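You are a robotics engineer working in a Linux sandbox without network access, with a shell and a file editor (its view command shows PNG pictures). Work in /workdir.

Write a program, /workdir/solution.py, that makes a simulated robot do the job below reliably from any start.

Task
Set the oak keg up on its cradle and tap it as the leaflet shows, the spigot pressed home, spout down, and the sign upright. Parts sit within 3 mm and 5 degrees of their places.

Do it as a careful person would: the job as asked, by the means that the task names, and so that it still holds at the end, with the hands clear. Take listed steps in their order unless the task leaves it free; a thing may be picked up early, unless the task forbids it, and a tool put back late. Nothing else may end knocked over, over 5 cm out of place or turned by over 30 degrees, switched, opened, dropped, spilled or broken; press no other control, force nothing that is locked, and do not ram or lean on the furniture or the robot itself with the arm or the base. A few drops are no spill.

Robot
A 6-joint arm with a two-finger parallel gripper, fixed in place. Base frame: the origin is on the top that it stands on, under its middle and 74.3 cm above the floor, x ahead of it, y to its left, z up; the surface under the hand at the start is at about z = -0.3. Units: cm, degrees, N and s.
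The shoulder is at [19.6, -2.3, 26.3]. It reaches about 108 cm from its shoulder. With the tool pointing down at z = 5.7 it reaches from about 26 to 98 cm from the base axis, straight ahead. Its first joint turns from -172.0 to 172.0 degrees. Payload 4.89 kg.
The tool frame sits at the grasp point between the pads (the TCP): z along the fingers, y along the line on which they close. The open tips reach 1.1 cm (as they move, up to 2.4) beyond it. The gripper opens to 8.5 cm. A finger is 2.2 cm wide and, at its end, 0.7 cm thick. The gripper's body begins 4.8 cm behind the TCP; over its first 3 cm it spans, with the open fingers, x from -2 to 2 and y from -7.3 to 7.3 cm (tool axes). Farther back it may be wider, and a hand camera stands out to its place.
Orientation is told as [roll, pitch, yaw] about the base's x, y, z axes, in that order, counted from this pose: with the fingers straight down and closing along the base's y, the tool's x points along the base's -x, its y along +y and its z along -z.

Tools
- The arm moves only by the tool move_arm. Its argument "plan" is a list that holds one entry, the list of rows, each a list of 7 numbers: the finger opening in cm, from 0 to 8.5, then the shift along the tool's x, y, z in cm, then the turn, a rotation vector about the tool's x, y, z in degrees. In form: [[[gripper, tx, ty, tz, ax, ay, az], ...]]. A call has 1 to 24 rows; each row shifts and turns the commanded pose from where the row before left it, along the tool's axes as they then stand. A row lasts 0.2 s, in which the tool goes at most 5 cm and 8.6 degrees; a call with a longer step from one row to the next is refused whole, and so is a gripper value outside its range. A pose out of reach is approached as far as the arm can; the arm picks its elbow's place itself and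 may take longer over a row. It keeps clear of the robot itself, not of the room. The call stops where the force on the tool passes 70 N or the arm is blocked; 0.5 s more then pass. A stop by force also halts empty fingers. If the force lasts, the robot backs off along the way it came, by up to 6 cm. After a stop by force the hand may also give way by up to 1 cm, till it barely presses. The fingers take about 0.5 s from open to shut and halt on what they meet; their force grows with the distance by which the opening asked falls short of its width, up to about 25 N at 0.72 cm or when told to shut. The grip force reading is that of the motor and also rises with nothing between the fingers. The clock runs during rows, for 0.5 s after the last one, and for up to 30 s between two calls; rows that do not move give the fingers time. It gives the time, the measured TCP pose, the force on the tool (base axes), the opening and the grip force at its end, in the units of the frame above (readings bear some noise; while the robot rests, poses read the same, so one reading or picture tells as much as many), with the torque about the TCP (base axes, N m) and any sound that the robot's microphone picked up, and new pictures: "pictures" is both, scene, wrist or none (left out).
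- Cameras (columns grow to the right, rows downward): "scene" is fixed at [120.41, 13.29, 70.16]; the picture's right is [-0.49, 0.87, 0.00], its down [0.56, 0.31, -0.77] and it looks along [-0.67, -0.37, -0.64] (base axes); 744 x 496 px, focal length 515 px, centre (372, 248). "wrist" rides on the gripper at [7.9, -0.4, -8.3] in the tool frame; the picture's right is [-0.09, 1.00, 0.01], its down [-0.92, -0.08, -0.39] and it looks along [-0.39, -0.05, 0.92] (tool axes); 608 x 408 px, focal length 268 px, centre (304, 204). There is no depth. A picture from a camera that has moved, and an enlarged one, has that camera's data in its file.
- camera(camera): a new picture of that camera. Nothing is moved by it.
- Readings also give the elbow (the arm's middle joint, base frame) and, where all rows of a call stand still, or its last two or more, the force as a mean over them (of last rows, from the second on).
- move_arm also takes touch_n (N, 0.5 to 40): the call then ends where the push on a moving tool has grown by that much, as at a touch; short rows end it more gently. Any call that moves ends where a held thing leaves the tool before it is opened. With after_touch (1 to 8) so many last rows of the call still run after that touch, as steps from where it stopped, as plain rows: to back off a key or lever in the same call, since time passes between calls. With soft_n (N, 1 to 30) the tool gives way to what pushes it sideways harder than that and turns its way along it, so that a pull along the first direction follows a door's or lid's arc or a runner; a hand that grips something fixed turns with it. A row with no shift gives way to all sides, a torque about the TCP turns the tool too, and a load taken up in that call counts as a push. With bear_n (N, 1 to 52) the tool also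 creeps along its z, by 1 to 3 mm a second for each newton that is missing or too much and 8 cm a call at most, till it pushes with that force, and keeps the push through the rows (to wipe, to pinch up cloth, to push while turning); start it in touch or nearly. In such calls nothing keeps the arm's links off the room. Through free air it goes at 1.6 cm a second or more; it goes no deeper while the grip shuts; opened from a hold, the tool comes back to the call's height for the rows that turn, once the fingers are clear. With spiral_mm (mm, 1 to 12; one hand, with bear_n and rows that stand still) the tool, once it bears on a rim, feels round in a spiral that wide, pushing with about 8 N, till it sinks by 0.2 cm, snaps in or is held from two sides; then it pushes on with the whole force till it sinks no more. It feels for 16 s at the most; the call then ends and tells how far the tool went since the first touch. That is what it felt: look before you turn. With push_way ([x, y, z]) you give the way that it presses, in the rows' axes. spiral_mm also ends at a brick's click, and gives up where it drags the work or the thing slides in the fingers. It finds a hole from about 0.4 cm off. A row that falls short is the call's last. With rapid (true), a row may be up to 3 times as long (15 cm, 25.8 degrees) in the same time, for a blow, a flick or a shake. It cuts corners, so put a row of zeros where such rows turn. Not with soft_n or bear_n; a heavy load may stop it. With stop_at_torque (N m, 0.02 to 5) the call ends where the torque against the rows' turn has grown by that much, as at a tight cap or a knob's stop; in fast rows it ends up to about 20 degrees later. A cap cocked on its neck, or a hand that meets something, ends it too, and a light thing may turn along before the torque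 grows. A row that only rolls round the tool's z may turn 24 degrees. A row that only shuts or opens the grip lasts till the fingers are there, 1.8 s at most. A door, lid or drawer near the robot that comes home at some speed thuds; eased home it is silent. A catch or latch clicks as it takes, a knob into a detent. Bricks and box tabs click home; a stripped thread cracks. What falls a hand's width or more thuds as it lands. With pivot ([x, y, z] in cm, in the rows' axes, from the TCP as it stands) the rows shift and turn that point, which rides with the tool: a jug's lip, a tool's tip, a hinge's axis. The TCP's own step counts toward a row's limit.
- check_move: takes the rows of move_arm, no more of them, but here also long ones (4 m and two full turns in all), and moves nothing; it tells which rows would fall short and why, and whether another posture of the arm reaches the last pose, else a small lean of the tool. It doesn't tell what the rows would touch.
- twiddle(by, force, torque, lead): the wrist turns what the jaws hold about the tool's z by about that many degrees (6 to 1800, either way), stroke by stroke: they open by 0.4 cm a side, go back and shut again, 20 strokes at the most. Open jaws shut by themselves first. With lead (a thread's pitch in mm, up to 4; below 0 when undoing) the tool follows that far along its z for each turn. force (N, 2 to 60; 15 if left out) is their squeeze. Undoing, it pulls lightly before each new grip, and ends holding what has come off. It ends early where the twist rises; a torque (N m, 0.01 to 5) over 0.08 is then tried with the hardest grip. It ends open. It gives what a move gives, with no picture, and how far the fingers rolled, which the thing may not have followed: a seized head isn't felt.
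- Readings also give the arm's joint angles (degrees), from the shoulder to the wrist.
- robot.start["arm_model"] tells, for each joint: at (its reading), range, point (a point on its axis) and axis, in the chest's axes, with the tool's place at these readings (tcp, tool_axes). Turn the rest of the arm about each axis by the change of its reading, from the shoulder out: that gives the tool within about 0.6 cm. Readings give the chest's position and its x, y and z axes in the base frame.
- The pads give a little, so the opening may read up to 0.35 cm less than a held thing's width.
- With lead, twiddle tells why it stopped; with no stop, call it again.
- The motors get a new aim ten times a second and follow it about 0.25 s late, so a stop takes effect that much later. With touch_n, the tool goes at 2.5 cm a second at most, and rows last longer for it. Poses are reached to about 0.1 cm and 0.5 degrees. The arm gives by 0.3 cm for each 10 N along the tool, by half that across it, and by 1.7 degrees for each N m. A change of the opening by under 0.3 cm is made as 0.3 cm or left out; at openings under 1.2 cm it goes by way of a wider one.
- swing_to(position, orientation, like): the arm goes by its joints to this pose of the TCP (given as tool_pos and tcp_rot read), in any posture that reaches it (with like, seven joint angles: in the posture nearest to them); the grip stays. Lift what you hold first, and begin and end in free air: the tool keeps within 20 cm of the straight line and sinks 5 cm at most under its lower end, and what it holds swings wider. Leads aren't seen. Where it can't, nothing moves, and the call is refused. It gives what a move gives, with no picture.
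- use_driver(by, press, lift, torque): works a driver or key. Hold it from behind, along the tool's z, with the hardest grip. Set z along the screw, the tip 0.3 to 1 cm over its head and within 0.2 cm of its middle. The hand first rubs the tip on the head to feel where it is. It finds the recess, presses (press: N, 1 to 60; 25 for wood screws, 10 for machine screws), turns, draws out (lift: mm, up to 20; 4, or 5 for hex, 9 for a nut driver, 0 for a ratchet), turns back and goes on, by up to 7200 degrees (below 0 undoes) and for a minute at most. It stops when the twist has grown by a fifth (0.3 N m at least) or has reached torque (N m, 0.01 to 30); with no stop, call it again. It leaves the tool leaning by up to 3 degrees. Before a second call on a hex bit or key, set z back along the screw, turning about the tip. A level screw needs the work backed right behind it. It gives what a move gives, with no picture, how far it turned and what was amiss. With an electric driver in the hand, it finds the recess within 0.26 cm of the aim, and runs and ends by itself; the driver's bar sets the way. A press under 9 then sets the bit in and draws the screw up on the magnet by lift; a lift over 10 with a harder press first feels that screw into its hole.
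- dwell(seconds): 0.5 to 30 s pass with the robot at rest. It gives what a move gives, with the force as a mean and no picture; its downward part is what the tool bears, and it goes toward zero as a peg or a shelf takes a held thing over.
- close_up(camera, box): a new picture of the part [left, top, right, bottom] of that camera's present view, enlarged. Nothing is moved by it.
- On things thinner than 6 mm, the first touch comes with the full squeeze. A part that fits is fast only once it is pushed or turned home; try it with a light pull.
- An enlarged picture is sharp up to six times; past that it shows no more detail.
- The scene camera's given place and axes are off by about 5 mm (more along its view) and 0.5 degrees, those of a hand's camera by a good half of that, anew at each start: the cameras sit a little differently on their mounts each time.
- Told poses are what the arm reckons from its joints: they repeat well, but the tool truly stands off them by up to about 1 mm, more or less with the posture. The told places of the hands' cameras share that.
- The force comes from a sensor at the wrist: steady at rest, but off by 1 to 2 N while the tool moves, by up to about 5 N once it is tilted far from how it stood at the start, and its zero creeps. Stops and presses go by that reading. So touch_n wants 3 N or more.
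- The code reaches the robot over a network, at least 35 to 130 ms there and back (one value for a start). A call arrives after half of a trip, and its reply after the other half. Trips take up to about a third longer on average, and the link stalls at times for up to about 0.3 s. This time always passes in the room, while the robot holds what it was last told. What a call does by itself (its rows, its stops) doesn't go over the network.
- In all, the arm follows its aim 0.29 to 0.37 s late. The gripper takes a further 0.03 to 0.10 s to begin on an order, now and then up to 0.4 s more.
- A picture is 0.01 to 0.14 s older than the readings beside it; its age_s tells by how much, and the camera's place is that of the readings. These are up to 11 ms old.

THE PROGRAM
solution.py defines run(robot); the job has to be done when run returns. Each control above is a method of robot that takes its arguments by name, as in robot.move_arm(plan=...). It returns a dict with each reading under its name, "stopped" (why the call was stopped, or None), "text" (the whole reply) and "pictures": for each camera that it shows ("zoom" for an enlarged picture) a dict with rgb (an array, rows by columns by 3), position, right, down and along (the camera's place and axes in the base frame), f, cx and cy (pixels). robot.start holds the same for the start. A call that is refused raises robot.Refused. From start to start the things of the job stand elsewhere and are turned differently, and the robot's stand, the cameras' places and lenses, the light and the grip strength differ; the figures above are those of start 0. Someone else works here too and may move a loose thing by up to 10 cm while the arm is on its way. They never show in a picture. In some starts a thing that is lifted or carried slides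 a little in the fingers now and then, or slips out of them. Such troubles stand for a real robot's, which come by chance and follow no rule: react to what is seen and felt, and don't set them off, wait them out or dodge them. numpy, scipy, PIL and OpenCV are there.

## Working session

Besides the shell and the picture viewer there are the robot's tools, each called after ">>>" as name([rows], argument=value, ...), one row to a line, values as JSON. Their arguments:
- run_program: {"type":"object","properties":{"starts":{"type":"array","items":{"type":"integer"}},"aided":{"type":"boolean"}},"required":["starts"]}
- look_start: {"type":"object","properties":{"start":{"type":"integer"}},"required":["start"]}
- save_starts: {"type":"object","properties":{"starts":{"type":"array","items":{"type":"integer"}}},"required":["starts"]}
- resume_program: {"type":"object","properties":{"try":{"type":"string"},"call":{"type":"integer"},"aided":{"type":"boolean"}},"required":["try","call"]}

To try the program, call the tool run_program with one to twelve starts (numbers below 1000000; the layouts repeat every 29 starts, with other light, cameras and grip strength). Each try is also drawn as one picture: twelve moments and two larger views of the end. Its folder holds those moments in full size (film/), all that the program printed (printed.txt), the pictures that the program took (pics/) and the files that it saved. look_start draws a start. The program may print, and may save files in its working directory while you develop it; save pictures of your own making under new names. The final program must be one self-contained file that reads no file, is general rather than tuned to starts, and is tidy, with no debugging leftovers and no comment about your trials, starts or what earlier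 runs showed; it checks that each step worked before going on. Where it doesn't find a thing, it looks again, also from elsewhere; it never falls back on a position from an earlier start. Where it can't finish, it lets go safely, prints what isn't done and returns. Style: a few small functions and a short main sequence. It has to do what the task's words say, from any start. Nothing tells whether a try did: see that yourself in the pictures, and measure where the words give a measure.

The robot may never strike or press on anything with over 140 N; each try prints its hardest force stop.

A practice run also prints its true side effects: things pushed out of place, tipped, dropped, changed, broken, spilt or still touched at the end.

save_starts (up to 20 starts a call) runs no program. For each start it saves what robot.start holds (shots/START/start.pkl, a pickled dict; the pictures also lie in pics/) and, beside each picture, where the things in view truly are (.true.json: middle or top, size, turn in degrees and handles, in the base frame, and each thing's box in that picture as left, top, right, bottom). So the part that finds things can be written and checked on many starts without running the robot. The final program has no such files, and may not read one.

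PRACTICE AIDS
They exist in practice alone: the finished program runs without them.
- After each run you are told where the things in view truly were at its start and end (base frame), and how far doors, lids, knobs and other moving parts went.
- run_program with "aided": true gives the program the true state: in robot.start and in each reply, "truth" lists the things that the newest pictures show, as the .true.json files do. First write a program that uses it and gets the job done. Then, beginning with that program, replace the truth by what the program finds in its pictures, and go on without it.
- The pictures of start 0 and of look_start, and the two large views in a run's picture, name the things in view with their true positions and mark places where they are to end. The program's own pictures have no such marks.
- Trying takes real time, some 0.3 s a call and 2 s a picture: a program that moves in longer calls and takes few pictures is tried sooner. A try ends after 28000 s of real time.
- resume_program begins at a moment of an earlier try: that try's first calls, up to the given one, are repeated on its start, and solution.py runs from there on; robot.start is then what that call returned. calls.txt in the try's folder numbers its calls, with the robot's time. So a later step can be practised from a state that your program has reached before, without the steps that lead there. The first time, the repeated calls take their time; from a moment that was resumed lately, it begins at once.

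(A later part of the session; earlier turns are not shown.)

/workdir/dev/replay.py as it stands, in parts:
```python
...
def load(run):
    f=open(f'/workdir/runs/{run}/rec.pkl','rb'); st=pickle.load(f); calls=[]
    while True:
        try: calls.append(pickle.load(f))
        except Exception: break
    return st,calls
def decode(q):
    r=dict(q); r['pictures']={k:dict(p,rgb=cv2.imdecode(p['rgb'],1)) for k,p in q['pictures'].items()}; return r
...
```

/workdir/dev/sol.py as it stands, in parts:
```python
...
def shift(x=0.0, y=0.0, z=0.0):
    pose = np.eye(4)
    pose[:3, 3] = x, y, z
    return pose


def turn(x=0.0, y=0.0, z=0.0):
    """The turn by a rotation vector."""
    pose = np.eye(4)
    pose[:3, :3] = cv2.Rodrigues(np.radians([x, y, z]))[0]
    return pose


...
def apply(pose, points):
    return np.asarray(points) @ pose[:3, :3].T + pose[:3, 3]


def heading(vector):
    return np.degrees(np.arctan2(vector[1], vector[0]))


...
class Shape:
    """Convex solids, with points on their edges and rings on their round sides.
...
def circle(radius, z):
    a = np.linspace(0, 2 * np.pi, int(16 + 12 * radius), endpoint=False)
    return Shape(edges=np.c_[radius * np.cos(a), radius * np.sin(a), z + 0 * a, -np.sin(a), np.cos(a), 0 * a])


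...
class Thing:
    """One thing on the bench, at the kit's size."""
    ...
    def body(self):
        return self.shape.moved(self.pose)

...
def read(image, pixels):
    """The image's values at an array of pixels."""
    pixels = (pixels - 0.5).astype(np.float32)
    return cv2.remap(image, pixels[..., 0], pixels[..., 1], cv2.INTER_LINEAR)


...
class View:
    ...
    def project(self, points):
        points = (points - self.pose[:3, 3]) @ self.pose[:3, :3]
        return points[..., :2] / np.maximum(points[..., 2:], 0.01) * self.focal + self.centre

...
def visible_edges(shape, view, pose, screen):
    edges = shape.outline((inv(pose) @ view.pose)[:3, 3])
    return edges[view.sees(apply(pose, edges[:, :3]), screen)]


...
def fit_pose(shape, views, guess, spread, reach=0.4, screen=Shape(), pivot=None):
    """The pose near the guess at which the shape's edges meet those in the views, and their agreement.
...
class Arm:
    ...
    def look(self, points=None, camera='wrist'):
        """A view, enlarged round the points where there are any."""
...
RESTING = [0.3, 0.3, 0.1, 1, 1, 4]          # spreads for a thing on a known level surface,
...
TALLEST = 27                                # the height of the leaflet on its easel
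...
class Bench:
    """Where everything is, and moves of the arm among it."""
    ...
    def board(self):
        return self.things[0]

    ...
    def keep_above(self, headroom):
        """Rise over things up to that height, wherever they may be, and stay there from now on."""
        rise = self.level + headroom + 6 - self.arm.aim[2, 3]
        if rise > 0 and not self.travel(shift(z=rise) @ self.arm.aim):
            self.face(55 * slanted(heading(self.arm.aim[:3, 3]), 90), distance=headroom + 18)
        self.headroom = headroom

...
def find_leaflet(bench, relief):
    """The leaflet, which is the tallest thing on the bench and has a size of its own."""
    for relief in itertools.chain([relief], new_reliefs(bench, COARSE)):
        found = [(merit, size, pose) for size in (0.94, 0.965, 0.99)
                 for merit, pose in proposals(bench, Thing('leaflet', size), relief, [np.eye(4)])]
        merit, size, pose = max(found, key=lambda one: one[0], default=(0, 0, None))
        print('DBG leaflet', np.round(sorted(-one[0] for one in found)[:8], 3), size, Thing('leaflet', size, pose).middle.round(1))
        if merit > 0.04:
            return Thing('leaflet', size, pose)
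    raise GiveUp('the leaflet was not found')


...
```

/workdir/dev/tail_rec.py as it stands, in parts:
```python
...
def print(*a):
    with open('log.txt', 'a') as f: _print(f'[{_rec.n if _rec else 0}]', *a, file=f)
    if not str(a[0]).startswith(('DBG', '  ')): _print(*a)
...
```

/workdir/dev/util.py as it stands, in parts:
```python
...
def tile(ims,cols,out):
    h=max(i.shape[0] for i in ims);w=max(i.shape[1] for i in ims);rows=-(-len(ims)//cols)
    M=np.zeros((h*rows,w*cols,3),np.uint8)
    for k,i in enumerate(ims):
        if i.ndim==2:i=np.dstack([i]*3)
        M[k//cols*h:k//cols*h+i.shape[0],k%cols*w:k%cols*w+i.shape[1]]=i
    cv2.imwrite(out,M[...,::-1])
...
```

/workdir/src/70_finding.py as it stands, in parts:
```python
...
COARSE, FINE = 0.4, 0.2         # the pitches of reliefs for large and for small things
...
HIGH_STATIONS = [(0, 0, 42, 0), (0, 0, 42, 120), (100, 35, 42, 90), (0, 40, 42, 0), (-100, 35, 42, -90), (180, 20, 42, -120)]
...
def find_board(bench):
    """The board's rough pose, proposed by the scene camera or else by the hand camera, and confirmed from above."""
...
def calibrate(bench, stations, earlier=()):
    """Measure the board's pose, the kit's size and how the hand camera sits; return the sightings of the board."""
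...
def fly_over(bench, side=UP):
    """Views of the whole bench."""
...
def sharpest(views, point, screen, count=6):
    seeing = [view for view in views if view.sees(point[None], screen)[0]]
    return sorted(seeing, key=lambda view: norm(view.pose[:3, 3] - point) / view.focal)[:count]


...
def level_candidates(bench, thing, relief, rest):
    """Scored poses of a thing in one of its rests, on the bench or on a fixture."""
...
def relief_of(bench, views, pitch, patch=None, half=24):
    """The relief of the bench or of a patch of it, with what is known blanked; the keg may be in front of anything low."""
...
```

```bash
cd /workdir && W=170 ./L 047_start71 | head -50; W=170 ./L 047_start34 | head -120
```

```text
[24] calib 6 [0.156 0.06 -0.209 0.093 -0.025 0.058 -0.167 0.541 0.022 -0.141 -0.098] 1.0811558947887556 0.9396677029825471
[65] leaflet [-0.084 -0.084 -0.079 -0.079 -0.074 -0.074 -0.071 -0.071] 0.965 [55.2 -5.2 12.]
[235] the keg was not found
[235] Not fitted: rail, rail, saddle, saddle, dish, keg, spigot, handle, bung, peg, sign
[235] real 235 s, robot 168 s, cpu 43
[24] calib 6 [0.073 -0.498 -0.215 -0.01 -0. 0.099 0.178 0.584 0.074 0.292 0.129] 1.4980430868589134 0.964963015725005
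[65] leaflet [-0.026 -0.026 -0.025 -0.025 -0.012 -0.012 -0.009 -0.009] 0.99 [85.4 -37.9 12.9]
[105] leaflet [-0.069 -0.069 -0.067 -0.067 -0.063 -0.063 -0.056 -0.056] 0.965 [80.1 -39. 12.]
[111] neck 0.84 0.73
[111] found keg [2] 0.84 [105.18 -25.46 6.91] 1.4
[114] opening 0.7058823529411765
[121] calib 8 [0.002 -0.003 0.002 0.062 -0.001 0.149 0.202 0.634 0.115 0.255 0.056] 1.8686998571394442 0.9641080785539429
[128] found rack [2] 0.26 [39.2 -38.23 0.59] 3.0
[134] found rail [2] 0.9 [63.02 -9.58 1.09] 0.2
[140] found rail [2] 0.91 [52.81 -27.73 1.12] 0.1
[146] found saddle [2] 0.94 [30.06 -26.81 1.83] 0.2
[152] found saddle [2] 0.91 [54.94 -58.77 1.8] 0.2
[158] found stand [2] 0.91 [42.11 -37.93 -0.04] 0.1
[166] found spigot [2] 0.11 [99.79 -53.13 1.47] 11.4
[166] tumbled spigot 0.11 [98.82 -45.58 7.5] 171.8
[173] found sign [4] 0.92 [42.1 -37.94 2.28] 0.0
[180] found dish [2] 0.13 [74.18 -59.95 0.39] 0.9
[180] tumbled dish 0.13 [77.35 -52.39 2.08] 100.5
[186] found dish [2] 0.04 [64.97 -54.31 0.33] 8.0
[186] tumbled dish 0.36 [67.52 -57.74 1.7] 93.5
[193] found bung [2] 0.95 [88.18 -4.25 0.45] 0.2
[200] found peg [2] 0.03 [75.92 -50.4 0.87] 0.1
[200] tumbled peg -0.01 [74.2 -47.17 6.55] 46.9
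[206] found peg [2] 0.02 [94.71 -47.02 1.19] 4.1
[206] tumbled peg -0.02 [91.29 -45.51 0.82] 54.2
[213] found peg [2] 0.29 [58.71 -39.68 0.45] 15.6
[213] tumbled peg 0.26 [58.59 -37.6 2.6] 5.0
[219] found handle [2] 0.94 [44.86 -41.62 1.26] 0.4
[220] scene [0.67 0.18 0.08 0.18 -0.15 -0.67] 0.9265321198125647 [0. 0.]
[268] found rack [2] 0.25 [66.74 -64.85 0.87] 3.2
[276] found rack [2] 0.12 [66.2 -61.52 0.57] 1.2
[299] found spigot [2] 0 [86.11 -47.78 9.09] 63.5
[299] tumbled spigot 0.32 [95.98 -51.45 1.07] 15.7
[322] found spigot [2] 0 [43.24 -38.48 1.53] 164.5
[322] tumbled spigot 0.14 [37.75 -36.09 4.71] 61.5
[370] found spigot [2] 0.19 [72.57 -57.82 0.41] 92.4
[370] tumbled spigot 0.23 [77.22 -55.92 2.16] 59.1
[378] found spigot [2] 0.14 [76.66 -61.08 0.48] 95.6
[378] tumbled spigot 0.31 [74.1 -56.18 1.9] 76.5
[386] found spigot [2] 0.14 [65.85 -58.89 0.31] 90.7
[386] tumbled spigot 0.33 [68.63 -58.12 2.98] 86.3
[409] found dish [4] 0 [84.48 -51.15 6.59] 88.1
[409] tumbled dish 0.62 [82.31 -56.9 2.09] 93.9
[414] register [0.03 0.03 0.01 0. 0. -0.01] 0.9
[418] register [-0.01 0. 0.02 0. 0. -0.05] 0.93
[418] found dish [2] 0 [79.76 -16.63 0.31] 174.0
[418] tumbled dish 0.13 [83.19 -21.72 1.44] 79.2
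[426] found dish [2] 0 [80.9 -49.64 9.01] 178.0
[426] tumbled dish 0.45 [84.69 -55.26 2.41] 89.2
[450] found dish [8] 0.43 [54.32 -39.73 2.28] 91.2
[450] tumbled dish 0.43 [54.32 -39.26 2.13] 78.7
[456] found dish [2] 0.3 [19.91 -59.08 1.44] 65.0
[456] tumbled dish 0.43 [16.32 -54.77 1.85] 117.4
[462] found dish [2] 0 [54.67 -38.55 6.58] 109.4
[462] tumbled dish 0.32 [49.94 -39.83 1.99] 97.7
[462] found dish [2] -0.03 [42.92 -38.08 1.47] 85.9
[508] found dish [2] 0.36 [82.36 -56.06 1.48] 92.4
[508] tumbled dish 0.38 [79.8 -56.46 1.51] 167.5
[531] found peg [2] 0.11 [100.28 -48.72 0.27] 50.4
[531] tumbled peg 0.34 [98.01 -51.16 0.75] 137.5
[538] found peg [2] 0 [94.44 -45.99 6.91] 47.3
[538] tumbled peg 0.36 [99.71 -50.22 0.83] 47.0
[561] found peg [6] 0.33 [51.15 -39.29 -0.37] 82.8
[561] tumbled peg 0.31 [51.26 -39.77 0.54] 34.3
[568] found peg [8] 0.24 [52.29 -38.72 1.59] 133.1
[568] tumbled peg 0.3 [53.33 -38.59 0.28] 128.4
[575] found peg [2] 0.21 [57.74 -38.29 -0.05] 68.3
[575] tumbled peg 0.36 [58.78 -38.51 1.11] 13.0
[582] found peg [2] 0 [52.56 -39.46 3.85] 145.7
[582] tumbled peg 0.19 [53.27 -38.54 0.29] 134.4
[629] found peg [2] 0.44 [97.4 -51.14 1.1] 6.4
[629] tumbled peg 0.13 [98.97 -50.99 0.96] 130.4
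[636] found peg [5] 0.5 [78.95 -54.7 1.05] 5.2
[636] tumbled peg 0.34 [78.38 -58.7 0.88] 133.1
[643] found peg [1] 0.34 [78.92 -56.7 0.76] 130.3
[643] tumbled peg 0.37 [80.1 -60.46 1.06] 135.3
[649] found peg [2] 0 [58.72 -39.28 0.31] 0.1
[649] tumbled peg 0.33 [58.32 -39.63 2.98] 18.3
[649] Traceback (most recent call last):
 File "solution.py", line 1937, in sits
 return part.known and np.less(part.place.miss(part), limits).all()
 ~~~~~~~~~~~~~~~^^^^^^
 File "solution.py", line 397, in miss
 goal = thing.likeness(self.goal, thing.pose)
 ^^^^^^^^^
 File "solution.py", line 389, in goal
 return self.base.pose @ self.seat
 ~~~~~~~~~~~~~~~^~~~~~~~~~~
ValueError: matmul: Input operand 0 does not have enough dimensions (has 0, gufunc core with signature (n?,k),(k,m?)->(n?,m?) requires 1)

[649] real 855 s, robot 554 s, cpu 266
```

View /workdir/runs/047_start71/film.png

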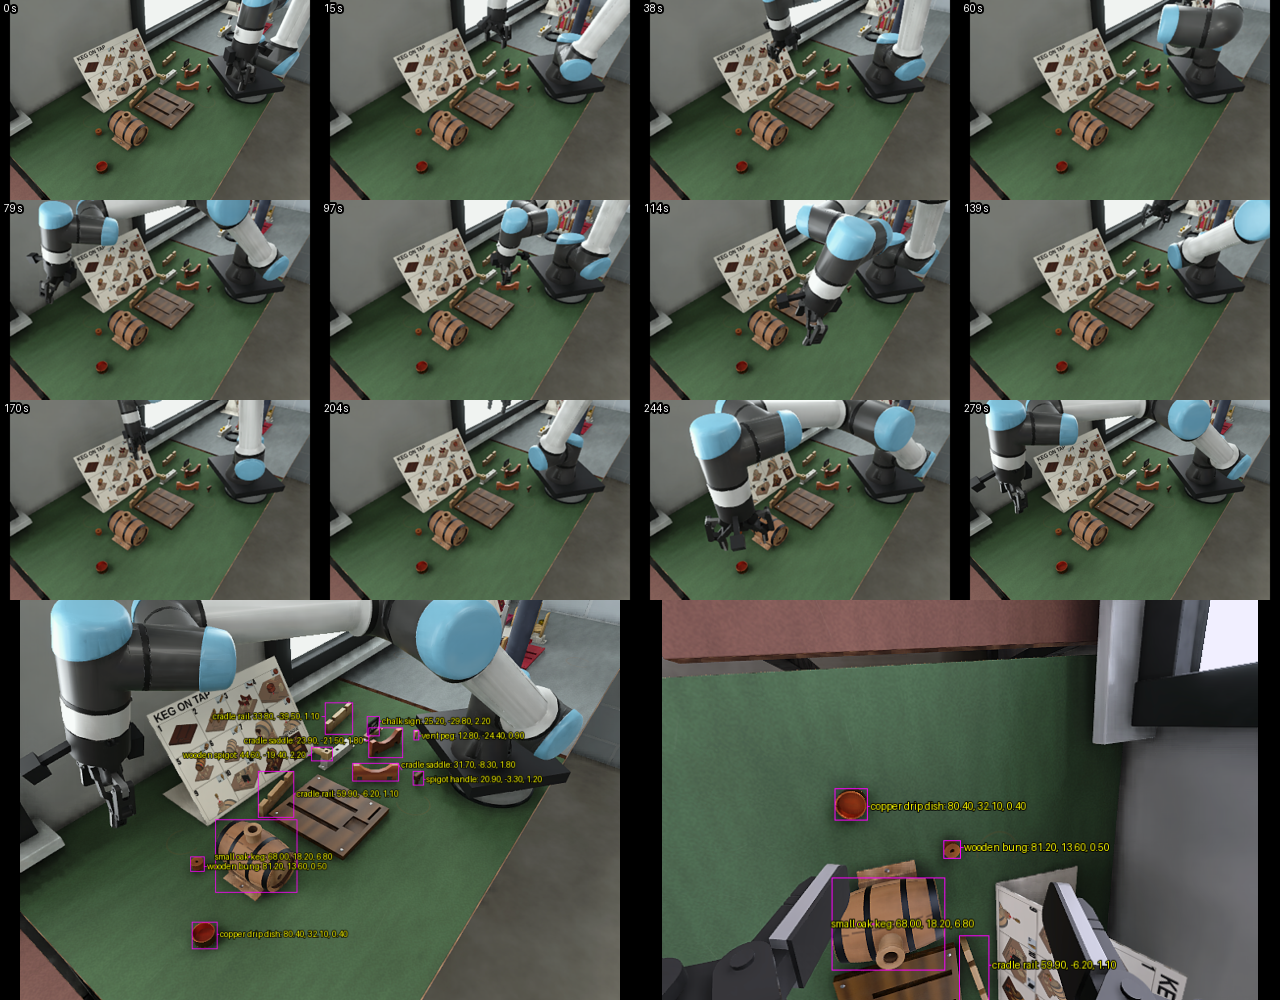

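```bash
cd /workdir && for d in runs/03[4-9]* runs/04[17]*; do grep -H "DBG leaflet" $d/log.txt | sed 's/runs.//; s/.log.txt//; s/DBG leaflet//' | cut -c1-140; done; cat src/40_vision.py; cat dev/bench_survey.py
```

```text
034_start11:[63]  [-0.353 -0.149 -0.149 -0.117 -0.091 -0.087 -0.06  -0.054] 0.94 [ 54.5 -42.8  12.5]
034_start12:[67]  [-0.207 -0.196 -0.176 -0.028 -0.028 -0.027 -0.018 -0.018] 0.94 [ 52.4 -63.   12. ]
034_start13:[68]  [-0.17  -0.099 -0.076 -0.069 -0.068 -0.062 -0.059 -0.059] 0.94 [ 66.1 -20.1  11.7]
034_start15:[65]  [-0.189 -0.173 -0.171 -0.167 -0.074 -0.035 -0.033 -0.03 ] 0.99 [ 64.2 -62.3  13.5]
034_start16:[66]  [-0.262 -0.232 -0.15  -0.112 -0.104 -0.08  -0.079 -0.075] 0.99 [78.1 -4.9 11.8]
034_start17:[66]  [-0.189 -0.159 -0.144 -0.046 -0.036 -0.029 -0.02  -0.015] 0.965 [ 59.8 -54.8  12.6]
035_start11:[63]  [-0.339 -0.17  -0.145 -0.112 -0.094 -0.094 -0.091 -0.088] 0.94 [ 54.5 -42.8  12.6]
035_start12:[67]  [-0.199 -0.158 -0.156 -0.112 -0.108 -0.097 -0.092 -0.091] 0.965 [ 52.8 -63.5  12.1]
035_start15:[65]  [-0.186 -0.17  -0.164 -0.162 -0.068 -0.064 -0.038 -0.034] 0.99 [ 64.2 -62.2  13.5]
035_start17:[66]  [-0.201 -0.175 -0.136 -0.042 -0.023 -0.023 -0.02  -0.02 ] 0.965 [ 59.6 -54.9  12.7]
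035_start4:[67]  [-0.364 -0.187 -0.126 -0.116 -0.105 -0.104 -0.101 -0.081] 0.94 [ 65.4 -47.2  11.6]
035_start5:[67]  [-0.198 -0.169 -0.112 -0.063 -0.06  -0.06  -0.04  -0.032] 0.965 [ 81.7 -57.6  11.7]
035_start6:[66]  [-0.22  -0.17  -0.131 -0.088 -0.087 -0.04  -0.039 -0.034] 0.94 [ 63.8 -11.3  11.6]
036_start10:[66]  [-0.26  -0.26  -0.251 -0.251 -0.156 -0.156 -0.067 -0.067] 0.965 [74.1 18.9 12.8]
036_start11:[63]  [-0.344 -0.344 -0.154 -0.154 -0.146 -0.146 -0.121 -0.121] 0.94 [ 54.5 -42.8  12.6]
036_start4:[67]  [-0.361 -0.361 -0.182 -0.182 -0.126 -0.126 -0.114 -0.114] 0.94 [ 65.5 -47.2  11.5]
036_start5:[67]  [-0.203 -0.203 -0.174 -0.174 -0.114 -0.114 -0.06  -0.06 ] 0.965 [ 81.8 -57.6  11.7]
036_start7:[65]  [-0.219 -0.219 -0.207 -0.207 -0.097 -0.097 -0.07  -0.07 ] 0.99 [ 53.1 -63.4  12.3]
036_start8:[66]  [-0.258 -0.258 -0.157 -0.157 -0.112 -0.112 -0.067 -0.067] 0.99 [63.4 -4.8 12.5]
037_start10:[66]  [-0.267 -0.267 -0.165 -0.165 -0.157 -0.157 -0.056 -0.056] 0.965 [74.1 18.9 12.7]
037_start13:[68]  [-0.171 -0.171 -0.1   -0.1   -0.076 -0.076 -0.068 -0.068] 0.94 [ 66.1 -20.   11.7]
037_start16:[66]  [-0.261 -0.261 -0.24  -0.24  -0.113 -0.113 -0.093 -0.093] 0.99 [78.1 -4.9 11.8]
037_start17:[66]  [-0.188 -0.188 -0.159 -0.159 -0.155 -0.155 -0.043 -0.043] 0.965 [ 59.8 -54.8  12.6]
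037_start18:[66]  [-0.276 -0.276 -0.27  -0.27  -0.144 -0.144 -0.118 -0.118] 0.965 [ 55.  -62.9  12.1]
037_start19:[67]  [-0.189 -0.189 -0.148 -0.148 -0.108 -0.108 -0.073 -0.073] 0.965 [ 47.3 -65.7  12.6]
038_start0:[67]  [-0.192 -0.192 -0.156 -0.156 -0.147 -0.147 -0.131 -0.131] 0.94 [ 59.1 -57.7  12.2]
038_start1:[65]  [-0.178 -0.178 -0.126 -0.126 -0.12  -0.12  -0.1   -0.1  ] 0.94 [ 65.5 -32.3  11.5]
038_start19:[67]  [-0.197 -0.197 -0.168 -0.168 -0.157 -0.157 -0.072 -0.072] 0.965 [ 47.3 -65.7  12.6]
038_start2:[64]  [-0.41  -0.41  -0.166 -0.166 -0.133 -0.133 -0.126 -0.126] 0.94 [78.5  8.2 11.5]
038_start3:[67]  [-0.172 -0.172 -0.163 -0.163 -0.129 -0.129 -0.122 -0.122] 0.965 [55.5 43.5 12.5]
038_start6:[66]  [-0.198 -0.198 -0.152 -0.152 -0.079 -0.079 -0.054 -0.054] 0.94 [ 63.8 -11.2  11.6]
039_start12:[67]  [-0.201 -0.201 -0.196 -0.196 -0.159 -0.159 -0.106 -0.106] 0.94 [ 52.4 -62.8  12.5]
039_start14:[66]  [-0.191 -0.191 -0.151 -0.151 -0.15  -0.15  -0.111 -0.111] 0.94 [ 64.  -50.   11.2]
039_start15:[65]  [-0.172 -0.172 -0.172 -0.172 -0.167 -0.167 -0.09  -0.09 ] 0.965 [ 63.6 -62.   12.5]
039_start17:[65]  [-0.192 -0.192 -0.185 -0.185 -0.155 -0.155 -0.043 -0.043] 0.965 [ 59.8 -54.8  12.6]
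039_start6:[66]  [-0.212 -0.212 -0.167 -0.167 -0.13  -0.13  -0.039 -0.039] 0.94 [ 63.8 -11.2  11.6]
039_start9:[64]  [-0.328 -0.328 -0.225 -0.225 -0.106 -0.106 -0.101 -0.101] 0.965 [76.7 12.6 12. ]
041_start33:[67]  [-0.238 -0.238 -0.145 -0.145 -0.136 -0.136 -0.126 -0.126] 0.94 [ 65.4 -47.2  11.7]
041_start36:[67]  [-0.215 -0.215 -0.186 -0.186 -0.131 -0.131 -0.117 -0.117] 0.99 [ 53.1 -63.5  12.3]
041_start37:[75]  [-0.328 -0.328 -0.251 -0.251 -0.139 -0.139 -0.125 -0.125] 0.99 [63.5 -4.5 12.7]
041_start39:[66]  [-0.36  -0.36  -0.207 -0.207 -0.174 -0.174 -0.115 -0.115] 0.965 [74.2 19.  12.8]
041_start42:[69]  [-0.222 -0.222 -0.158 -0.158 -0.148 -0.148 -0.142 -0.142] 0.99 [ 67.9 -19.4  12.4]
041_start47:[66]  [-0.153 -0.153 -0.143 -0.143 -0.123 -0.123 -0.121 -0.121] 0.965 [ 55.6 -63.2  11.7]
047_start34:[65]  [-0.026 -0.026 -0.025 -0.025 -0.012 -0.012 -0.009 -0.009] 0.99 [ 85.4 -37.9  12.9]
047_start34:[105]  [-0.069 -0.069 -0.067 -0.067 -0.063 -0.063 -0.056 -0.056] 0.965 [ 80.1 -39.   12. ]
047_start40:[65]  [-0.323 -0.323 -0.15  -0.15  -0.124 -0.124 -0.118 -0.118] 0.94 [ 54.4 -42.7  12.5]
047_start45:[66]  [-0.227 -0.227 -0.158 -0.158 -0.156 -0.156 -0.155 -0.155] 0.99 [78.2 -4.9 12.1]
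047_start62:[65]  [-0.242 -0.242 -0.087 -0.087 -0.081 -0.081 -0.077 -0.077] 0.94 [ 65.5 -47.2  11.5]
047_start66:[68]  [-0.281 -0.281 -0.133 -0.133 -0.122 -0.122 -0.09  -0.09 ] 0.99 [63.2 -4.6 12.8]
047_start71:[65]  [-0.084 -0.084 -0.079 -0.079 -0.074 -0.074 -0.071 -0.071] 0.965 [55.2 -5.2 12. ]
# ---------------------------------------------------------------- pictures

DOUBTFUL, LIKELY, SURE = 0.45, 0.58, 0.76      # agreements of a model with the pictures


def read(image, pixels):
    """The image's values at an array of pixels."""
    pixels = (pixels - 0.5).astype(np.float32)
    return cv2.remap(image, pixels[..., 0], pixels[..., 1], cv2.INTER_LINEAR)


def squared_gradient(image, blur):
    """The colour gradient with its angle doubled, so that both signs of an edge count alike."""
    image = cv2.GaussianBlur(image, (0, 0), blur)
    gx, gy = (cv2.Scharr(image, -1, *order, scale=1 / 32) for order in ((1, 0), (0, 1)))
    total = np.ones((1, 3), np.float32)
    return np.dstack([cv2.transform(gx * gx - gy * gy, total), cv2.transform(2 * gx * gy, total)])


def doubled(normals):
    return np.stack([normals[..., 0] ** 2 - normals[..., 1] ** 2, 2 * normals[..., 0] * normals[..., 1]], -1)


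def camera_pose(picture):
    axes = Rotation.from_matrix(np.c_[picture['right'], picture['down'], picture['along']])
    return shift(*picture['position']) @ turn(*axes.as_rotvec(degrees=True))


class View:
    """A picture, its camera, and what of the robot stood in it."""

    def __init__(self, picture, mount, robot_shape):
        self.rgb = picture['rgb']
        self.focal, self.centre = picture['f'], np.array([picture['cx'], picture['cy']])
        self.size = np.array(self.rgb.shape[1::-1])
        self.told = camera_pose(picture)
        self.pose = self.told @ mount
        self.robot_shape = robot_shape
        self.doubt = 0.0            # how far aside all that it shows may be, against other views

    @property
    def tones(self):
        return 16 * np.sqrt(self.rgb.astype(np.float32) + 20)

    @cached_property
    def gradient(self):
        return squared_gradient(self.tones, 0.8)

    @cached_property
    def grain(self):
        return max(0.6, float(np.median(norm(self.gradient[::3, ::3], axis=2))) ** 0.5)

    def weights(self, screen):
        """How much each pixel tells about the bench: most straight down, nothing on the robot or on the screen."""
        free = np.zeros(self.size[::-1], np.uint8)
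        free[2:-2, 2:-2] = 1
        for solid in self.robot_shape.solids + screen.solids:
            points = np.concatenate([share * solid + (1 - share) * solid[:48, None] for share in (0.2, 0.5)]).reshape(-1, 3)
            ahead = np.r_[solid, points][apply(inv(self.pose), np.r_[solid, points])[:, 2] > 1]
            if len(ahead) > 4:
                cv2.fillConvexPoly(free, cv2.convexHull(self.project(ahead).astype(np.int32)), 0)
        edges = screen.edges[self.covers(self.project(screen.edges[:, :3])), None]
        cv2.polylines(free, self.project(edges[..., :3] + [[-0.5], [0.5]] * edges[..., 3:]).astype(np.int32), False, 0)
        rays = (grid(*map(np.arange, self.size)).swapaxes(0, 1) - self.centre) / self.focal
        steep = -(rays @ self.pose[2, :2] + self.pose[2, 2]) / np.sqrt(1 + (rays ** 2).sum(2))
        return (cv2.erode(free, np.ones((9, 9))) * np.maximum(steep - 0.35, 0) * 3).astype(np.float32)

    def project(self, points):
        points = (points - self.pose[:3, 3]) @ self.pose[:3, :3]
        return points[..., :2] / np.maximum(points[..., 2:], 0.01) * self.focal + self.centre

    def covers(self, pixels):
        return ((pixels > 4) & (pixels < self.size - 4)).all(-1)

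    def sees(self, points, screen=Shape()):
        eye = self.pose[:3, 3]
        seen = self.covers(self.project(points))
        seen[seen] = ~self.robot_shape.hides(eye, points[seen], 0.06) & ~screen.hides(eye, points[seen], -0.02)
        return seen

    def trace(self, edges, pose):
        """Pixels, normals and pixels per cm of the edge points of a shape at the pose."""
        points = apply(pose, edges[:, :3])
        pixels = self.project(points)
        along = self.project(apply(pose, edges[:, :3] + 0.01 * edges[:, 3:])) - pixels
        zoom = self.focal / ((points - self.pose[:3, 3]) @ self.pose[:3, 2])
        return pixels, along[:, ::-1] * [1, -1] / norm(along, axis=1, keepdims=True), zoom

    def nearest_edges(self, pixels, normals, reach):
        """How far along each normal the likeliest edge lies, and its strength in grains (0 for none)."""
        steps = np.arange(-int(reach.max()) - 2, int(reach.max()) + 3)
        gradient = read(self.gradient, pixels[:, None] + steps[:, None] * normals[:, None])
        strength = np.sqrt(np.maximum((gradient * doubled(normals)[:, None]).sum(2), 0)) / self.grain
        before, here, after, steps = strength[:, :-2], strength[:, 1:-1], strength[:, 2:], steps[1:-1]
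        peak = (here >= before) & (here > after) & (here > 2.2) & (np.abs(steps) <= reach[:, None] + 0.5)
        best = np.arange(len(pixels)), (peak * here ** 0.6 * np.exp(-1.5 * (steps / reach[:, None]) ** 2)).argmax(1)
        bend = np.minimum(before + after - 2 * here, -1e-6)[best]
        return steps[best[1]] + np.clip((before - after)[best] / (2 * bend), -1, 1), (peak * here)[best]


def visible_edges(shape, view, pose, screen):
    edges = shape.outline((inv(pose) @ view.pose)[:3, 3])
    return edges[view.sees(apply(pose, edges[:, :3]), screen)]


def agreement(shape, views, poses, screen):
    """The share of the shape's edges that the views show, each at its pose; hidden edges count a little."""
    found, count = 0, 10
    for view, pose in zip(views, poses):
        edges = shape.outline((inv(pose) @ view.pose)[:3, 3])
        seen = view.sees(apply(pose, edges[:, :3]), screen)
        count += np.where(seen, 1, 0.1).sum()
        if seen.any():
            pixels, normals, zoom = view.trace(edges[seen], pose)
            reach = np.maximum(0.06 * zoom, 1.0)
            distance, strength = view.nearest_edges(pixels, normals, reach)
            found += np.minimum(strength / 4, 1) @ (np.abs(distance) < reach)
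    return found / count


def edge_equations(view, edges, poses, reach):
    """Per edge point: how far off its edge lies, how far that is trusted, how far off it may be,
    how it moves from the first of the poses to each of the others, and with the view's doubt."""
    if not len(edges):
        return np.zeros((4 + len(poses), 0))
    pixels, normals, zoom = view.trace(edges, poses[0])
    distance, strength = view.nearest_edges(pixels, normals, np.maximum(reach * zoom, 1.5))
    trust = 0.15 * strength ** 2 / (strength ** 2 + 25) / (0.3 ** 2 + (0.01 * zoom) ** 2)
    moves = [((view.project(apply(pose, edges[:, :3])) - pixels) * normals).sum(1) for pose in poses[1:]]
    return np.array([distance, trust, np.maximum(0.5 * reach * zoom, 0.7), *moves, *normals.T * zoom * view.doubt])


def fit_pose(shape, views, guess, spread, reach=0.4, screen=Shape(), pivot=None):
    """The pose near the guess at which the shape's edges meet those in the views, and their agreement.

    spread tells how far the guess may be off along and about the pivot's axes; the screen hides edges.
    """
    if not views:
        return guess, 0.0
    pivot = shift(*apply(guess, shape.middle)) if pivot is None else pivot
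    ways, rest = np.diag(spread)[np.flatnonzero(spread)].astype(float), inv(pivot) @ guess
    count, x = len(ways), np.zeros(len(ways) + 2 * len(views))

    def asides():
        return [shift(*view.pose[:3, :2] @ aside * view.doubt) for view, aside in zip(views, x[count:].reshape(-1, 2))]

    for number, reach in enumerate(np.geomspace(reach, 0.06, 7)):
        poses = np.array([pivot @ nudge((x[:count] + step) @ ways) @ rest for step in 1e-3 * np.eye(count + 1, count, -1)])
        if number in (0, 3):
            seen = [visible_edges(shape, view, poses[0], screen) for view in views]
        equations = [edge_equations(view, edges, aside @ poses, reach) for view, edges, aside in zip(views, seen, asides())]
        distance, trust, limit, *moves = np.hstack(equations)[:-2]
        slopes, step = np.r_[1e3 * np.array(moves), block_diag(*[rows[-2:] for rows in equations])], 0 * x
        for _ in range(5):
            weighted = slopes * trust / (1 + ((step @ slopes - distance) / limit) ** 2) ** 2
            prior = 1 / (1 + (np.arange(len(x)) < count) * (x + step) ** 2 / 3)
            step = np.linalg.solve(weighted @ slopes.T + np.diag(prior), weighted @ distance - prior * x)
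        x += step
        x[count:] = np.clip(x[count:], -3, 3)
    pose = pivot @ nudge(x[:count] @ ways) @ rest
    return pose, agreement(shape, views, [aside @ pose for aside in asides()], screen)


def refit(shape, views, guess, spread, screen, pivot=None):
    """Fit a shape near the guess; where that agrees badly, also from a little further off in all ways."""
    pivot = shift(*apply(guess, shape.middle)) if pivot is None else pivot
    best = fit_pose(shape, views, guess, spread, 0.35, screen, pivot)
    if best[1] < SURE:
        wide = np.array(spread) * 4
        starts = [pivot @ nudge(side * way) @ inv(pivot) @ guess for way in np.diag(wide) for side in (-2, -1, 1, 2)]
        fits = [fit_pose(shape, views, start, wide, 0.45, screen, pivot) for start in [guess] + starts]
        other = max(fits, key=lambda fit: fit[1])
        best = other if other[1] > max(best[1] + 0.08, LIKELY) else best
    return best


class Relief:
    """The level and upright edges on which several views agree, at each height over a patch of the bench."""

    def __init__(self, views, frame, half_x, half_y, pitch, screen=Shape()):
        self.views, self.pitch, self.corner = views, pitch, frame @ shift(-half_x, -half_y)
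        self.size = round(2 * half_x / pitch), round(2 * half_y / pitch)
        self.layers, self.sources = {}, []
        for view in views:
            zoom = pitch * view.focal / (inv(frame) @ view.pose)[2, 3]
            tones = cv2.GaussianBlur(view.tones, (0, 0), np.clip(0.35 * zoom, 0.1, 5))
            self.sources.append((view, np.dstack([tones, view.weights(screen) * np.float32(min(zoom, 2) / 1.5)])))

    def layer(self, level):
        if level not in self.layers:
            self.layers[level] = self.compute_layer(level)
        return self.layers[level]

    def compute_layer(self, level):
        total = np.zeros((3, *self.size[::-1]), np.float32)
        count = np.full((2, *self.size[::-1]), 0.5, np.float32)
        for view, image in self.sources:
            plane = inv(view.pose) @ self.corner @ shift(z=level * self.pitch)
            lens = np.array([[view.focal, 0, view.centre[0] - 0.5], [0, view.focal, view.centre[1] - 0.5], [0, 0, 1]])
            image = cv2.warpPerspective(image, lens @ plane[:3, [0, 1, 3]] * [self.pitch, self.pitch, 1], self.size,
                                        flags=cv2.INTER_LINEAR | cv2.WARP_INVERSE_MAP)
            left, top, width, height = cv2.boundingRect((image[..., 3] > 0).astype(np.uint8))
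            if width and height:
                rows, columns = slice(top, top + height), slice(left, left + width)
                weight = image[rows, columns, 3]
                a, b = cv2.split(squared_gradient(image[rows, columns, :3], 0.9))
                gain = weight / (cv2.magnitude(a, b) + 10)
                eye = (inv(plane)[:3, 3] / self.pitch).astype(np.float32)
                y, x = (np.float32(axis) - at for axis, at in zip(np.ogrid[rows, columns], eye[1::-1]))
                aslant = 1 / (x * x + y * y + 0.1 * eye[2] ** 2)
                total[:, rows, columns] += gain * [a, b, aslant * (a * (y * y - x * x) - 2 * b * x * y)]
                count[:, rows, columns] += weight, weight * aslant * (x * x + y * y)
        return total / count[[0, 0, 1]]

    def match(self, edges):
        """How well edge points suit the layers, for every shift of them."""
        total = np.zeros(self.size[::-1], np.float32)
        height, width = total.shape
        places = (edges[:, :3] / self.pitch).round().astype(int)
        for (x, y, level), weights in zip(places, np.c_[-doubled(edges[:, 3:5]), edges[:, 5] ** 8]):
            part = total[max(-y, 0):height - max(y, 0), max(-x, 0):width - max(x, 0)]
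            for image, weight in zip(self.layer(level), weights):
                if abs(weight) > 0.1 and abs(x) < width and abs(y) < height:
                    cv2.scaleAdd(image[max(y, 0):height + min(y, 0), max(x, 0):width + min(x, 0)], weight, part, part)
        return total / len(edges)

    def footprint(self, shape):
        mask = np.zeros(self.size[::-1], np.uint8)
        for solid in shape.moved(inv(self.corner), 1 / self.pitch).solids:
            cv2.fillConvexPoly(mask, cv2.convexHull(solid[:, :2].round().astype(np.int32)), 1)
        return mask > 0

    def candidates(self, shape, rest, yaws, count, where=True):
        """The likeliest poses, with scores, of a shape that lies as rest tells, shifted and turned on the patch."""
        lying = shape.moved(rest)
        sky = lying.middle + [0, 0, 1000]
        edges = lying.outline(sky)
        edges = edges[~lying.hides(sky, edges[:, :3] + [0, 0, 0.9], 0.05)]
        edges = np.r_[edges, lying.edges[(np.abs(lying.edges[:, 5]) > 0.95) & (lying.edges[:, 2] > 1.5)]]
        edges = edges[::len(edges) // 100 + 1]
        best = np.full(self.size[::-1], -1, np.float32)
        best_yaw = np.zeros_like(best)
        for yaw in yaws:
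            score = self.match(Shape(edges=edges).moved(turn(z=yaw)).edges)
            length = (turn(z=yaw)[1::-1, 0] * (np.ptp(edges[:, 0]) + 0.5) / self.pitch).round().astype(int)
            runs_on = np.minimum(np.roll(score, length, (0, 1)), np.roll(score, -length, (0, 1)))
            score -= 0.8 * np.maximum(runs_on, 0)       # a long line is no part
            best_yaw[score > best] = yaw
            best = np.maximum(best, score)
        peaks = np.argwhere((best == maximum_filter(best * where, 7)) & (best > 0.1))
        peaks = sorted(map(tuple, peaks), key=lambda peak: -best[peak])[:count]
        return [(best[y, x], self.corner @ shift(x * self.pitch, y * self.pitch) @ turn(z=best_yaw[y, x]) @ rest)
                for y, x in peaks]


def suitability(shape, volume, pitch, turns, middles):
    """How well the shape's outline from above suits a stack of layers, for many attitudes and places of its middle."""
    axes = np.float32(turns.as_matrix())
    edges = shape.outlines[(axes[:, 2] @ SIDES.T).argmax(1)]
    edges = (edges.reshape(len(axes), -1, 3) @ axes.swapaxes(1, 2)).reshape(edges.shape)
    points = edges[..., :3] + np.float32(middles[:, None])
    cells = np.ravel_multi_index((points / pitch + 0.5).astype(np.int32).T, volume.shape[:3], mode='clip').T
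    shown = volume.reshape(-1, 3)[cells]
    suits = shown[..., 2] * edges[..., 5] ** 8 - (shown[..., :2] * doubled(edges[..., 3:5])).sum(2)
    return suits.mean(1) + np.minimum(points[..., 2].min(1), 0)


def fittest(scores, middles, count):
    """The numbers of the best candidates; each further one at the same spot counts less."""
    order = np.argsort(-scores)[:2000]
    crowd = np.tril(distance_matrix(middles[order], middles[order]) < 2).sum(1)
    return order[np.argsort(0.08 * np.log(crowd) - scores[order])[:count]]


def tumbled(shape, relief):
    """The likeliest poses, with scores, of a shape that may lie any way: random ones, bred to suit the relief."""
    levels = range(int((6 + shape.radius) / relief.pitch))
    volume = np.array([relief.layer(level) for level in levels]).transpose(3, 2, 0, 1).copy()
    random, count, brood = np.random.default_rng(0), 40000, 30
    strength = norm(volume[..., :2], axis=3).astype(float) ** 6 + 1e-9
    cells = np.unravel_index(random.choice(strength.size, count, p=strength.ravel() / strength.sum()), strength.shape)
    turns = Rotation.random(count, random_state=0)
    middles = np.transpose(cells) * relief.pitch - turns.apply(random.choice(shape.skin, count) - shape.middle)
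    scores, best = suitability(shape, volume, relief.pitch, turns, middles), np.arange(count)
    levers = np.sqrt((1 - np.eye(3)) @ np.ptp(shape.corners, axis=0) ** 2) / 2
    for keep in np.geomspace(400, 60, 30).astype(int):
        parents = np.repeat(best[fittest(scores[best], middles[best], keep)], brood)
        steps = random.normal(size=(keep * brood, 6)) * random.integers(2, size=(keep * brood, 6))
        steps *= np.tile(np.geomspace(0.02, 0.3 * shape.radius, brood) - 0.02, keep)[:, None]
        middles = middles[parents] + turns[parents].apply(steps[:, :3])
        turns = turns[parents] * Rotation.from_rotvec(steps[:, 3:] / levers)
        scores = suitability(shape, volume, relief.pitch, turns, middles)
        best = scores.reshape(keep, brood).argmax(1) + brood * np.arange(keep)
    return [(scores[i], relief.corner @ shift(*middles[i]) @ turn(*turns[i].as_rotvec(degrees=True)) @ shift(*-shape.middle))
            for i in best]
# ranks of the true places among the proposals of the survey
from st import *
from util import truth
import re, time
NAMES={'rail':'rail','saddle':'saddle','spigot':'wooden spigot','dish':'dish','bung':'bung','peg':'peg','sign':'sign','handle':'handle'}
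def survey_of(run):
    log=open(f'/workdir/runs/{run}/log.txt').read()
    num=lambda w:[int(x) for x in re.findall(r'\[(\d+)\] DBG '+w,log)]
    first=min(glob.glob(f'/workdir/runs/{run}/state_*'),key=lambda f:int(f.split('_')[-2]))
    b=state(first.split('runs/')[1]); s,calls=load(run)
    for t in b.things:
        if t.name != 'leaflet': t.__dict__.update({k: v for k, v in Thing(t.name, b.scale).__dict__.items() if k not in t.__dict__ or k in ('shape', 'grips', 'rests')})
    a,d=num('calib')[:2]; fl=num('leaflet')[0]; c=max(n for n in num('found keg')+num('opening') if n<d)
    V=views_of(b,calls,a+1,fl)+views_of(b,calls,6,a)[-6:]+views_of(b,calls,c+1,d)[-2:]
    return b,V,calls,log
if __name__=='__main__':
  for run in sys.argv[1:]:
    b,V,calls,log=survey_of(run); T=truth(int(run.split('start')[1])); all_=b.things
    b.things=[t for t in all_ if t.name in('board','leaflet','keg','chock')]; rest=[t for t in all_ if t not in b.things]
    out=[]
    for t in rest:
        if t.name in('rack','dish'): relief=relief_of(b,V,FINE)
        new=Thing(t.name,b.scale); b.things.append(new)
        f=proposals(b,new,relief,new.rests[:1])
        cs=[u['centre'] for u in T if NAMES.get(t.name,'??') in u['name']] or ([t.middle] if t.known else [b.named('sign')[0].middle if 0 else [u['centre'] for u in T if 'sign' in u['name']][0]])
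        ok=[any(norm((apply(p,new.shape.middle)-c)[:2])<1 for c in cs) for m,p in f]
        good=max([m for (m,p),o in zip(f,ok) if o],default=0); bad=max([m for (m,p),o in zip(f,ok) if not o],default=0)
        out.append(f'{t.name[:3]}{good:.2f}/{bad:.2f}'.replace('0.','.')+'!'*int(good<1.5*bad))
        b.things[-1]=t
    print(run,*out,flush=True)
```

```bash
cd /workdir && cat dev/replay.py; cat dev/util.py | head -40; du -sh runs; df -h /workdir | tail -1; cat > dev/bench_leaf.py <<'E'
# ranks of the true leaflet among the candidates
from st import *
import re, time, os
def leaf_views(run):
    cache=f'/workdir/tmp/leaf_{run}.pkl'
    log=open(f'/workdir/runs/{run}/log.txt').read()
    num=lambda w:[int(x) for x in re.findall(r'\[(\d+)\] DBG '+w,log)]
    s,calls=load(run); calls=calls[:num('leaflet')[0]]
    class R:
        start=s; n=0; Refused=Exception
        def __getattr__(o,name):
            def call(**kw):
                nm,k,r=calls[R.n]; R.n+=1; assert nm==name,(nm,name,R.n); return decode(r)
            return call
    b=Bench(R())
    b.keep_above(TALLEST)
    b.things=[Thing('board',b.scale,find_board(b))]
    sg=calibrate(b,HIGH_STATIONS)
    V=fly_over(b); far=b.arm.look(b.board.body.corners,'scene')
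    T=[t for nm,k,r in calls for t in r.get('truth') or [] if 'leaflet' in t['name']]
    return b,V,[v for v,_ in sg],T[0] if T else None
if __name__=='__main__':
  for run in sys.argv[1:]:
    b,V,H,T=leaf_views(run); print(run,T)
    relief=relief_of(b,V,COARSE)
    for size in (0.94,0.965,0.99):
        th=Thing('leaflet',size)
        for sc,p in level_candidates(b,th,relief,np.eye(4)): print(size,round(sc,2),apply(p,th.shape.middle).round(1),round(heading(p[:3,0])), round(fit_pose(th.shape,sharpest(V,apply(p,th.shape.middle),Shape()),p,RESTING,0.4)[1],2))
E
./P dev/bench_leaf.py 047_start71 047_start34; sed -n '/^def sharpest/,/^def distinct/p' src/70_finding.py
```

```text
import pickle, cv2, sys, numpy as np
sys.path.insert(0,'/workdir/dev')
def load(run):
    f=open(f'/workdir/runs/{run}/rec.pkl','rb'); st=pickle.load(f); calls=[]
    while True:
        try: calls.append(pickle.load(f))
        except Exception: break
    return st,calls
def decode(q):
    r=dict(q); r['pictures']={k:dict(p,rgb=cv2.imdecode(p['rgb'],1)) for k,p in q['pictures'].items()}; return r
class End(Exception): pass
class Fake:
    class Refused(Exception): pass
    def __init__(s,run): s.start,s.calls=load(run); s.n=0
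    def __getattr__(s,name):
        def call(**kw):
            if s.n>=len(s.calls): raise End()
            nm,k,q=s.calls[s.n]; s.n+=1
            if nm!=name: raise End(f'call {s.n}: {name} instead of {nm}')
            return decode(q)
        return call
import numpy as np, cv2, pickle, json
from scipy.spatial.transform import Rotation as Rot
np.set_printoptions(precision=3,suppress=True,linewidth=200)
def pose(R=np.eye(3),p=(0,0,0)):
    T=np.eye(4);T[:3,:3]=R;T[:3,3]=p;return T
def rv(v): return Rot.from_rotvec(v,degrees=True).as_matrix()
def campose(p): return pose(np.array([p['right'],p['down'],p['along']]).T,p['position'])
def proj(p,P,C=None):
    C=campose(p) if C is None else C
    q=(np.asarray(P,float)-C[:3,3])@C[:3,:3]
    return q[...,:2]/q[...,2:]*p['f']+[p['cx'],p['cy']]
def ortho(p,F,xr,yr,res,C=None,grid=10):
    xs=np.arange(xr[0],xr[1],res);ys=np.arange(yr[1],yr[0],-res)
    X,Y=np.meshgrid(xs,ys);P=F[:3,3]+X[...,None]*F[:3,0]+Y[...,None]*F[:3,1]
    u=(proj(p,P,C)-.5).astype(np.float32)
    im=cv2.remap(p['rgb'],u[...,0],u[...,1],cv2.INTER_LINEAR)
    if grid:
        o=im.copy()
        for x in np.arange(np.ceil(xr[0]/grid)*grid,xr[1],grid):
            c=int(round((x-xr[0])/res));cv2.line(o,(c,0),(c,9999),(255,255,0),1);cv2.putText(im,'%g'%x,(c+1,10),0,.35,(255,255,255));cv2.putText(o,'%g'%x,(c+1,10),0,.35,(255,255,255))
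        for y in np.arange(np.ceil(yr[0]/grid)*grid,yr[1],grid):
            c=int(round((yr[1]-y)/res));cv2.line(o,(0,c),(9999,c),(255,255,0),1);cv2.putText(im,'%g'%y,(1,c-1),0,.35,(255,255,255));cv2.putText(o,'%g'%y,(1,c-1),0,.35,(255,255,255))
        im=cv2.addWeighted(im,.75,o,.25,0)
    return im
def tile(ims,cols,out):
    h=max(i.shape[0] for i in ims);w=max(i.shape[1] for i in ims);rows=-(-len(ims)//cols)
    M=np.zeros((h*rows,w*cols,3),np.uint8)
    for k,i in enumerate(ims):
        if i.ndim==2:i=np.dstack([i]*3)
        M[k//cols*h:k//cols*h+i.shape[0],k%cols*w:k%cols*w+i.shape[1]]=i
    cv2.imwrite(out,M[...,::-1])
def start(s): return pickle.load(open(f'/workdir/shots/{s}/start.pkl','rb'))
def truth(s):
    T=json.load(open(f'/workdir/shots/{s}/pics/000_scene.true.json'))['things']
    for t in json.load(open(f'/workdir/shots/{s}/pics/000_wrist.true.json'))['things']:
        if not any(t['centre']==u['centre'] for u in T):T.append(t)
    return T
def tri(obs):
    A=np.zeros((3,3));b=np.zeros(3)
    for p,u in obs:
16G	runs
/dev/vda        252G   18G   65G  22% /
DBG calib 6 [ 0.16  0.06 -0.21  0.09 -0.03  0.06 -0.17  0.54  0.02 -0.14 -0.1 ] 1.0811558947887556 0.9396677029825471
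047_start71 {'name': 'keg leaflet', 'centre': [67.6, -19.7, 12.5], 'size': [41.9, 19.2, 26.5], 'yaw': -143.0, 'tilt': 0, 'foot_top_z': [-0.7, 25.7]}
0.94 0.33 [55.8 -4.7 11.7] 37 0.46
0.94 0.31 [ 35.7 -48.   11.7] 45 0.14
0.94 0.31 [ 53.9 -18.7  11.7] -141 0.41
0.94 0.3 [ 52.3 -20.   11.7] -141 0.38
0.94 0.3 [ 49.2 -22.5  11.7] -141 0.41
0.94 0.3 [63.4  1.1 11.7] 37 0.36
0.94 0.3 [60.5 -0.8 11.7] 41 0.16
0.94 0.28 [ 35.1 -34.5  11.7] -139 0.3
0.965 0.36 [55.3 -5.3 12. ] 37 0.48
0.965 0.35 [60.7 -0.9 12. ] 39 0.41
0.965 0.35 [52.6 -7.  12. ] 37 0.44
0.965 0.35 [57.6 -3.4 12. ] 39 0.45
0.965 0.33 [63.8  1.6 12. ] 39 0.36
0.965 0.33 [65.3  2.9 12. ] 39 0.36
0.965 0.32 [ 34.8 -47.9  12. ] 44 0.15
0.965 0.31 [67.8  4.9 12. ] 39 0.32
0.99 0.38 [55.9 -4.4 12.4] 38 0.46
0.99 0.36 [57.5 -3.2 12.4] 38 0.43
0.99 0.36 [59.6 -2.  12.4] 38 0.41
0.99 0.33 [65.4  2.8 12.4] 36 0.32
0.99 0.32 [51.  -8.  12.4] 36 0.41
0.99 0.35 [54.4 -5.7 12.4] 38 0.46
0.99 0.29 [ 34.7 -48.2  12.4] 46 0.12
0.99 0.29 [ 37.9 -44.   12.4] 34 0.1
DBG calib 6 [ 0.07 -0.5  -0.21 -0.01 -0.    0.1   0.18  0.58  0.07  0.29  0.13] 1.4980430868589134 0.964963015725005
047_start34 {'name': 'keg leaflet', 'centre': [81.7, -57.4, 11.8], 'size': [39.8, 18.3, 25.1], 'yaw': -170.0, 'tilt': 0, 'foot_top_z': [-0.8, 24.4]}
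0.94 0.32 [ 80.6 -46.4  11.6] 4 0.16
0.94 0.31 [ 72.4 -29.9  11.6] 4 0.28
0.94 0.31 [ 82.2 -57.1  11.6] -170 0.0
0.94 0.28 [133.5 -24.1  11.6] 91 0.07
0.94 0.28 [ 69.3 -30.1  11.6] 6 0.16
0.94 0.27 [133.5 -22.1  11.6] 91 0.04
0.94 0.27 [ 75.8 -29.4  11.6] -2 0.13
0.94 0.26 [ 77.8 -29.3  11.6] -2 0.14
0.965 0.32 [ 80.  -46.2  12. ] 5 0.14
0.965 0.31 [ 81.9 -57.4  12. ] -172 0.0
0.965 0.28 [ 71.  -29.7  12. ] 5 0.12
0.965 0.28 [132.9 -24.3  12. ] 92 0.07
0.965 0.27 [133.  -26.3  12. ] 92 0.04
0.965 0.27 [ 58.1 -27.9  12. ] -4 0.14
0.965 0.27 [ 78.  -46.3  12. ] 5 0.14
0.965 0.27 [132.8 -21.9  12. ] 92 0.05
0.99 0.33 [ 79.7 -46.   12.3] 5 0.15
0.99 0.3 [ 81.8 -57.6  12.3] -170 0.0
0.99 0.29 [ 70.7 -29.9  12.3] 5 0.21
0.99 0.27 [ 67.2 -30.1  12.3] 7 0.12
0.99 0.27 [ 81.8 -24.1  12.3] 89 0.13
0.99 0.27 [ 57.4 -27.7  12.3] -5 0.15
0.99 0.26 [ 85.6 -37.8  12.3] 8 0.32
0.99 0.26 [ 61.8 -27.9  12.3] -5 0.13
def sharpest(views, point, screen, count=6):
    seeing = [view for view in views if view.sees(point[None], screen)[0]]
    return sorted(seeing, key=lambda view: norm(view.pose[:3, 3] - point) / view.focal)[:count]


def could_rest(bench, thing, pose):
    """Whether in that pose the thing would lie on the bench or on something else, and neither inside of the other.
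    A light part counts only if the thing's views still show it: it may have been knocked away."""
    def clashes(other):
        depth = min(thing.shape.gap(apply(inv(pose) @ other.pose, other.shape.skin), 1), other.body.gap(middle, 1))
        return depth < -0.35 and fit_pose(other.shape, thing.views, other.pose, UNMOVED, 0.2)[1] > 0.3

    skin, middle = apply(pose, thing.shape.skin), apply(pose, [thing.shape.middle])
    light = [other for other in bench.loose() if other is not thing and other.name not in OPENINGS]
    height = skin[:, 2].min() - bench.level
    return (height > -0.5 and min(height, bench.bodies(thing).gap(skin, 1)) < 0.9 and not any(map(clashes, light))
            and bench.bodies(thing, *light, *bench.named('dish')).gap(middle, 1) > -0.35)


def distinct(thing, found, count):
```

```bash
cd /workdir && cat > tmp/t3.py <<'E'
from bench_leaf import *
from util import tile
ims=[]
for run in sys.argv[1:]:
    b,V,H,T=leaf_views(run)
    th=Thing('leaflet',T['size'][0]/41.8)
    p=shift(*T['centre'][:2],b.level)@turn(z=T['yaw'])@th.rests[0]
    for v in V[::2]+H[:5]:
        im=v.rgb.copy()
        for u in v.project(apply(p,visible_edges(th.shape,v,p,Shape())[:,:3])): cv2.circle(im,tuple(u.astype(int).tolist()),2,(255,0,255),-1)
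        ims.append(cv2.resize(im,(304,204),interpolation=cv2.INTER_AREA))
    while len(ims)%5: ims.append(ims[0]*0)
tile(ims,5,'/workdir/tmp/a.png')
E
./P tmp/t3.py 047_start71 047_start34
```

```text
DBG calib 6 [ 0.156  0.06  -0.209  0.093 -0.025  0.058 -0.167  0.541  0.022 -0.141 -0.098] 1.0811558947887556 0.9396677029825471
DBG calib 6 [ 0.073 -0.498 -0.215 -0.01  -0.     0.099  0.178  0.584  0.074  0.292  0.129] 1.4980430868589134 0.964963015725005
```

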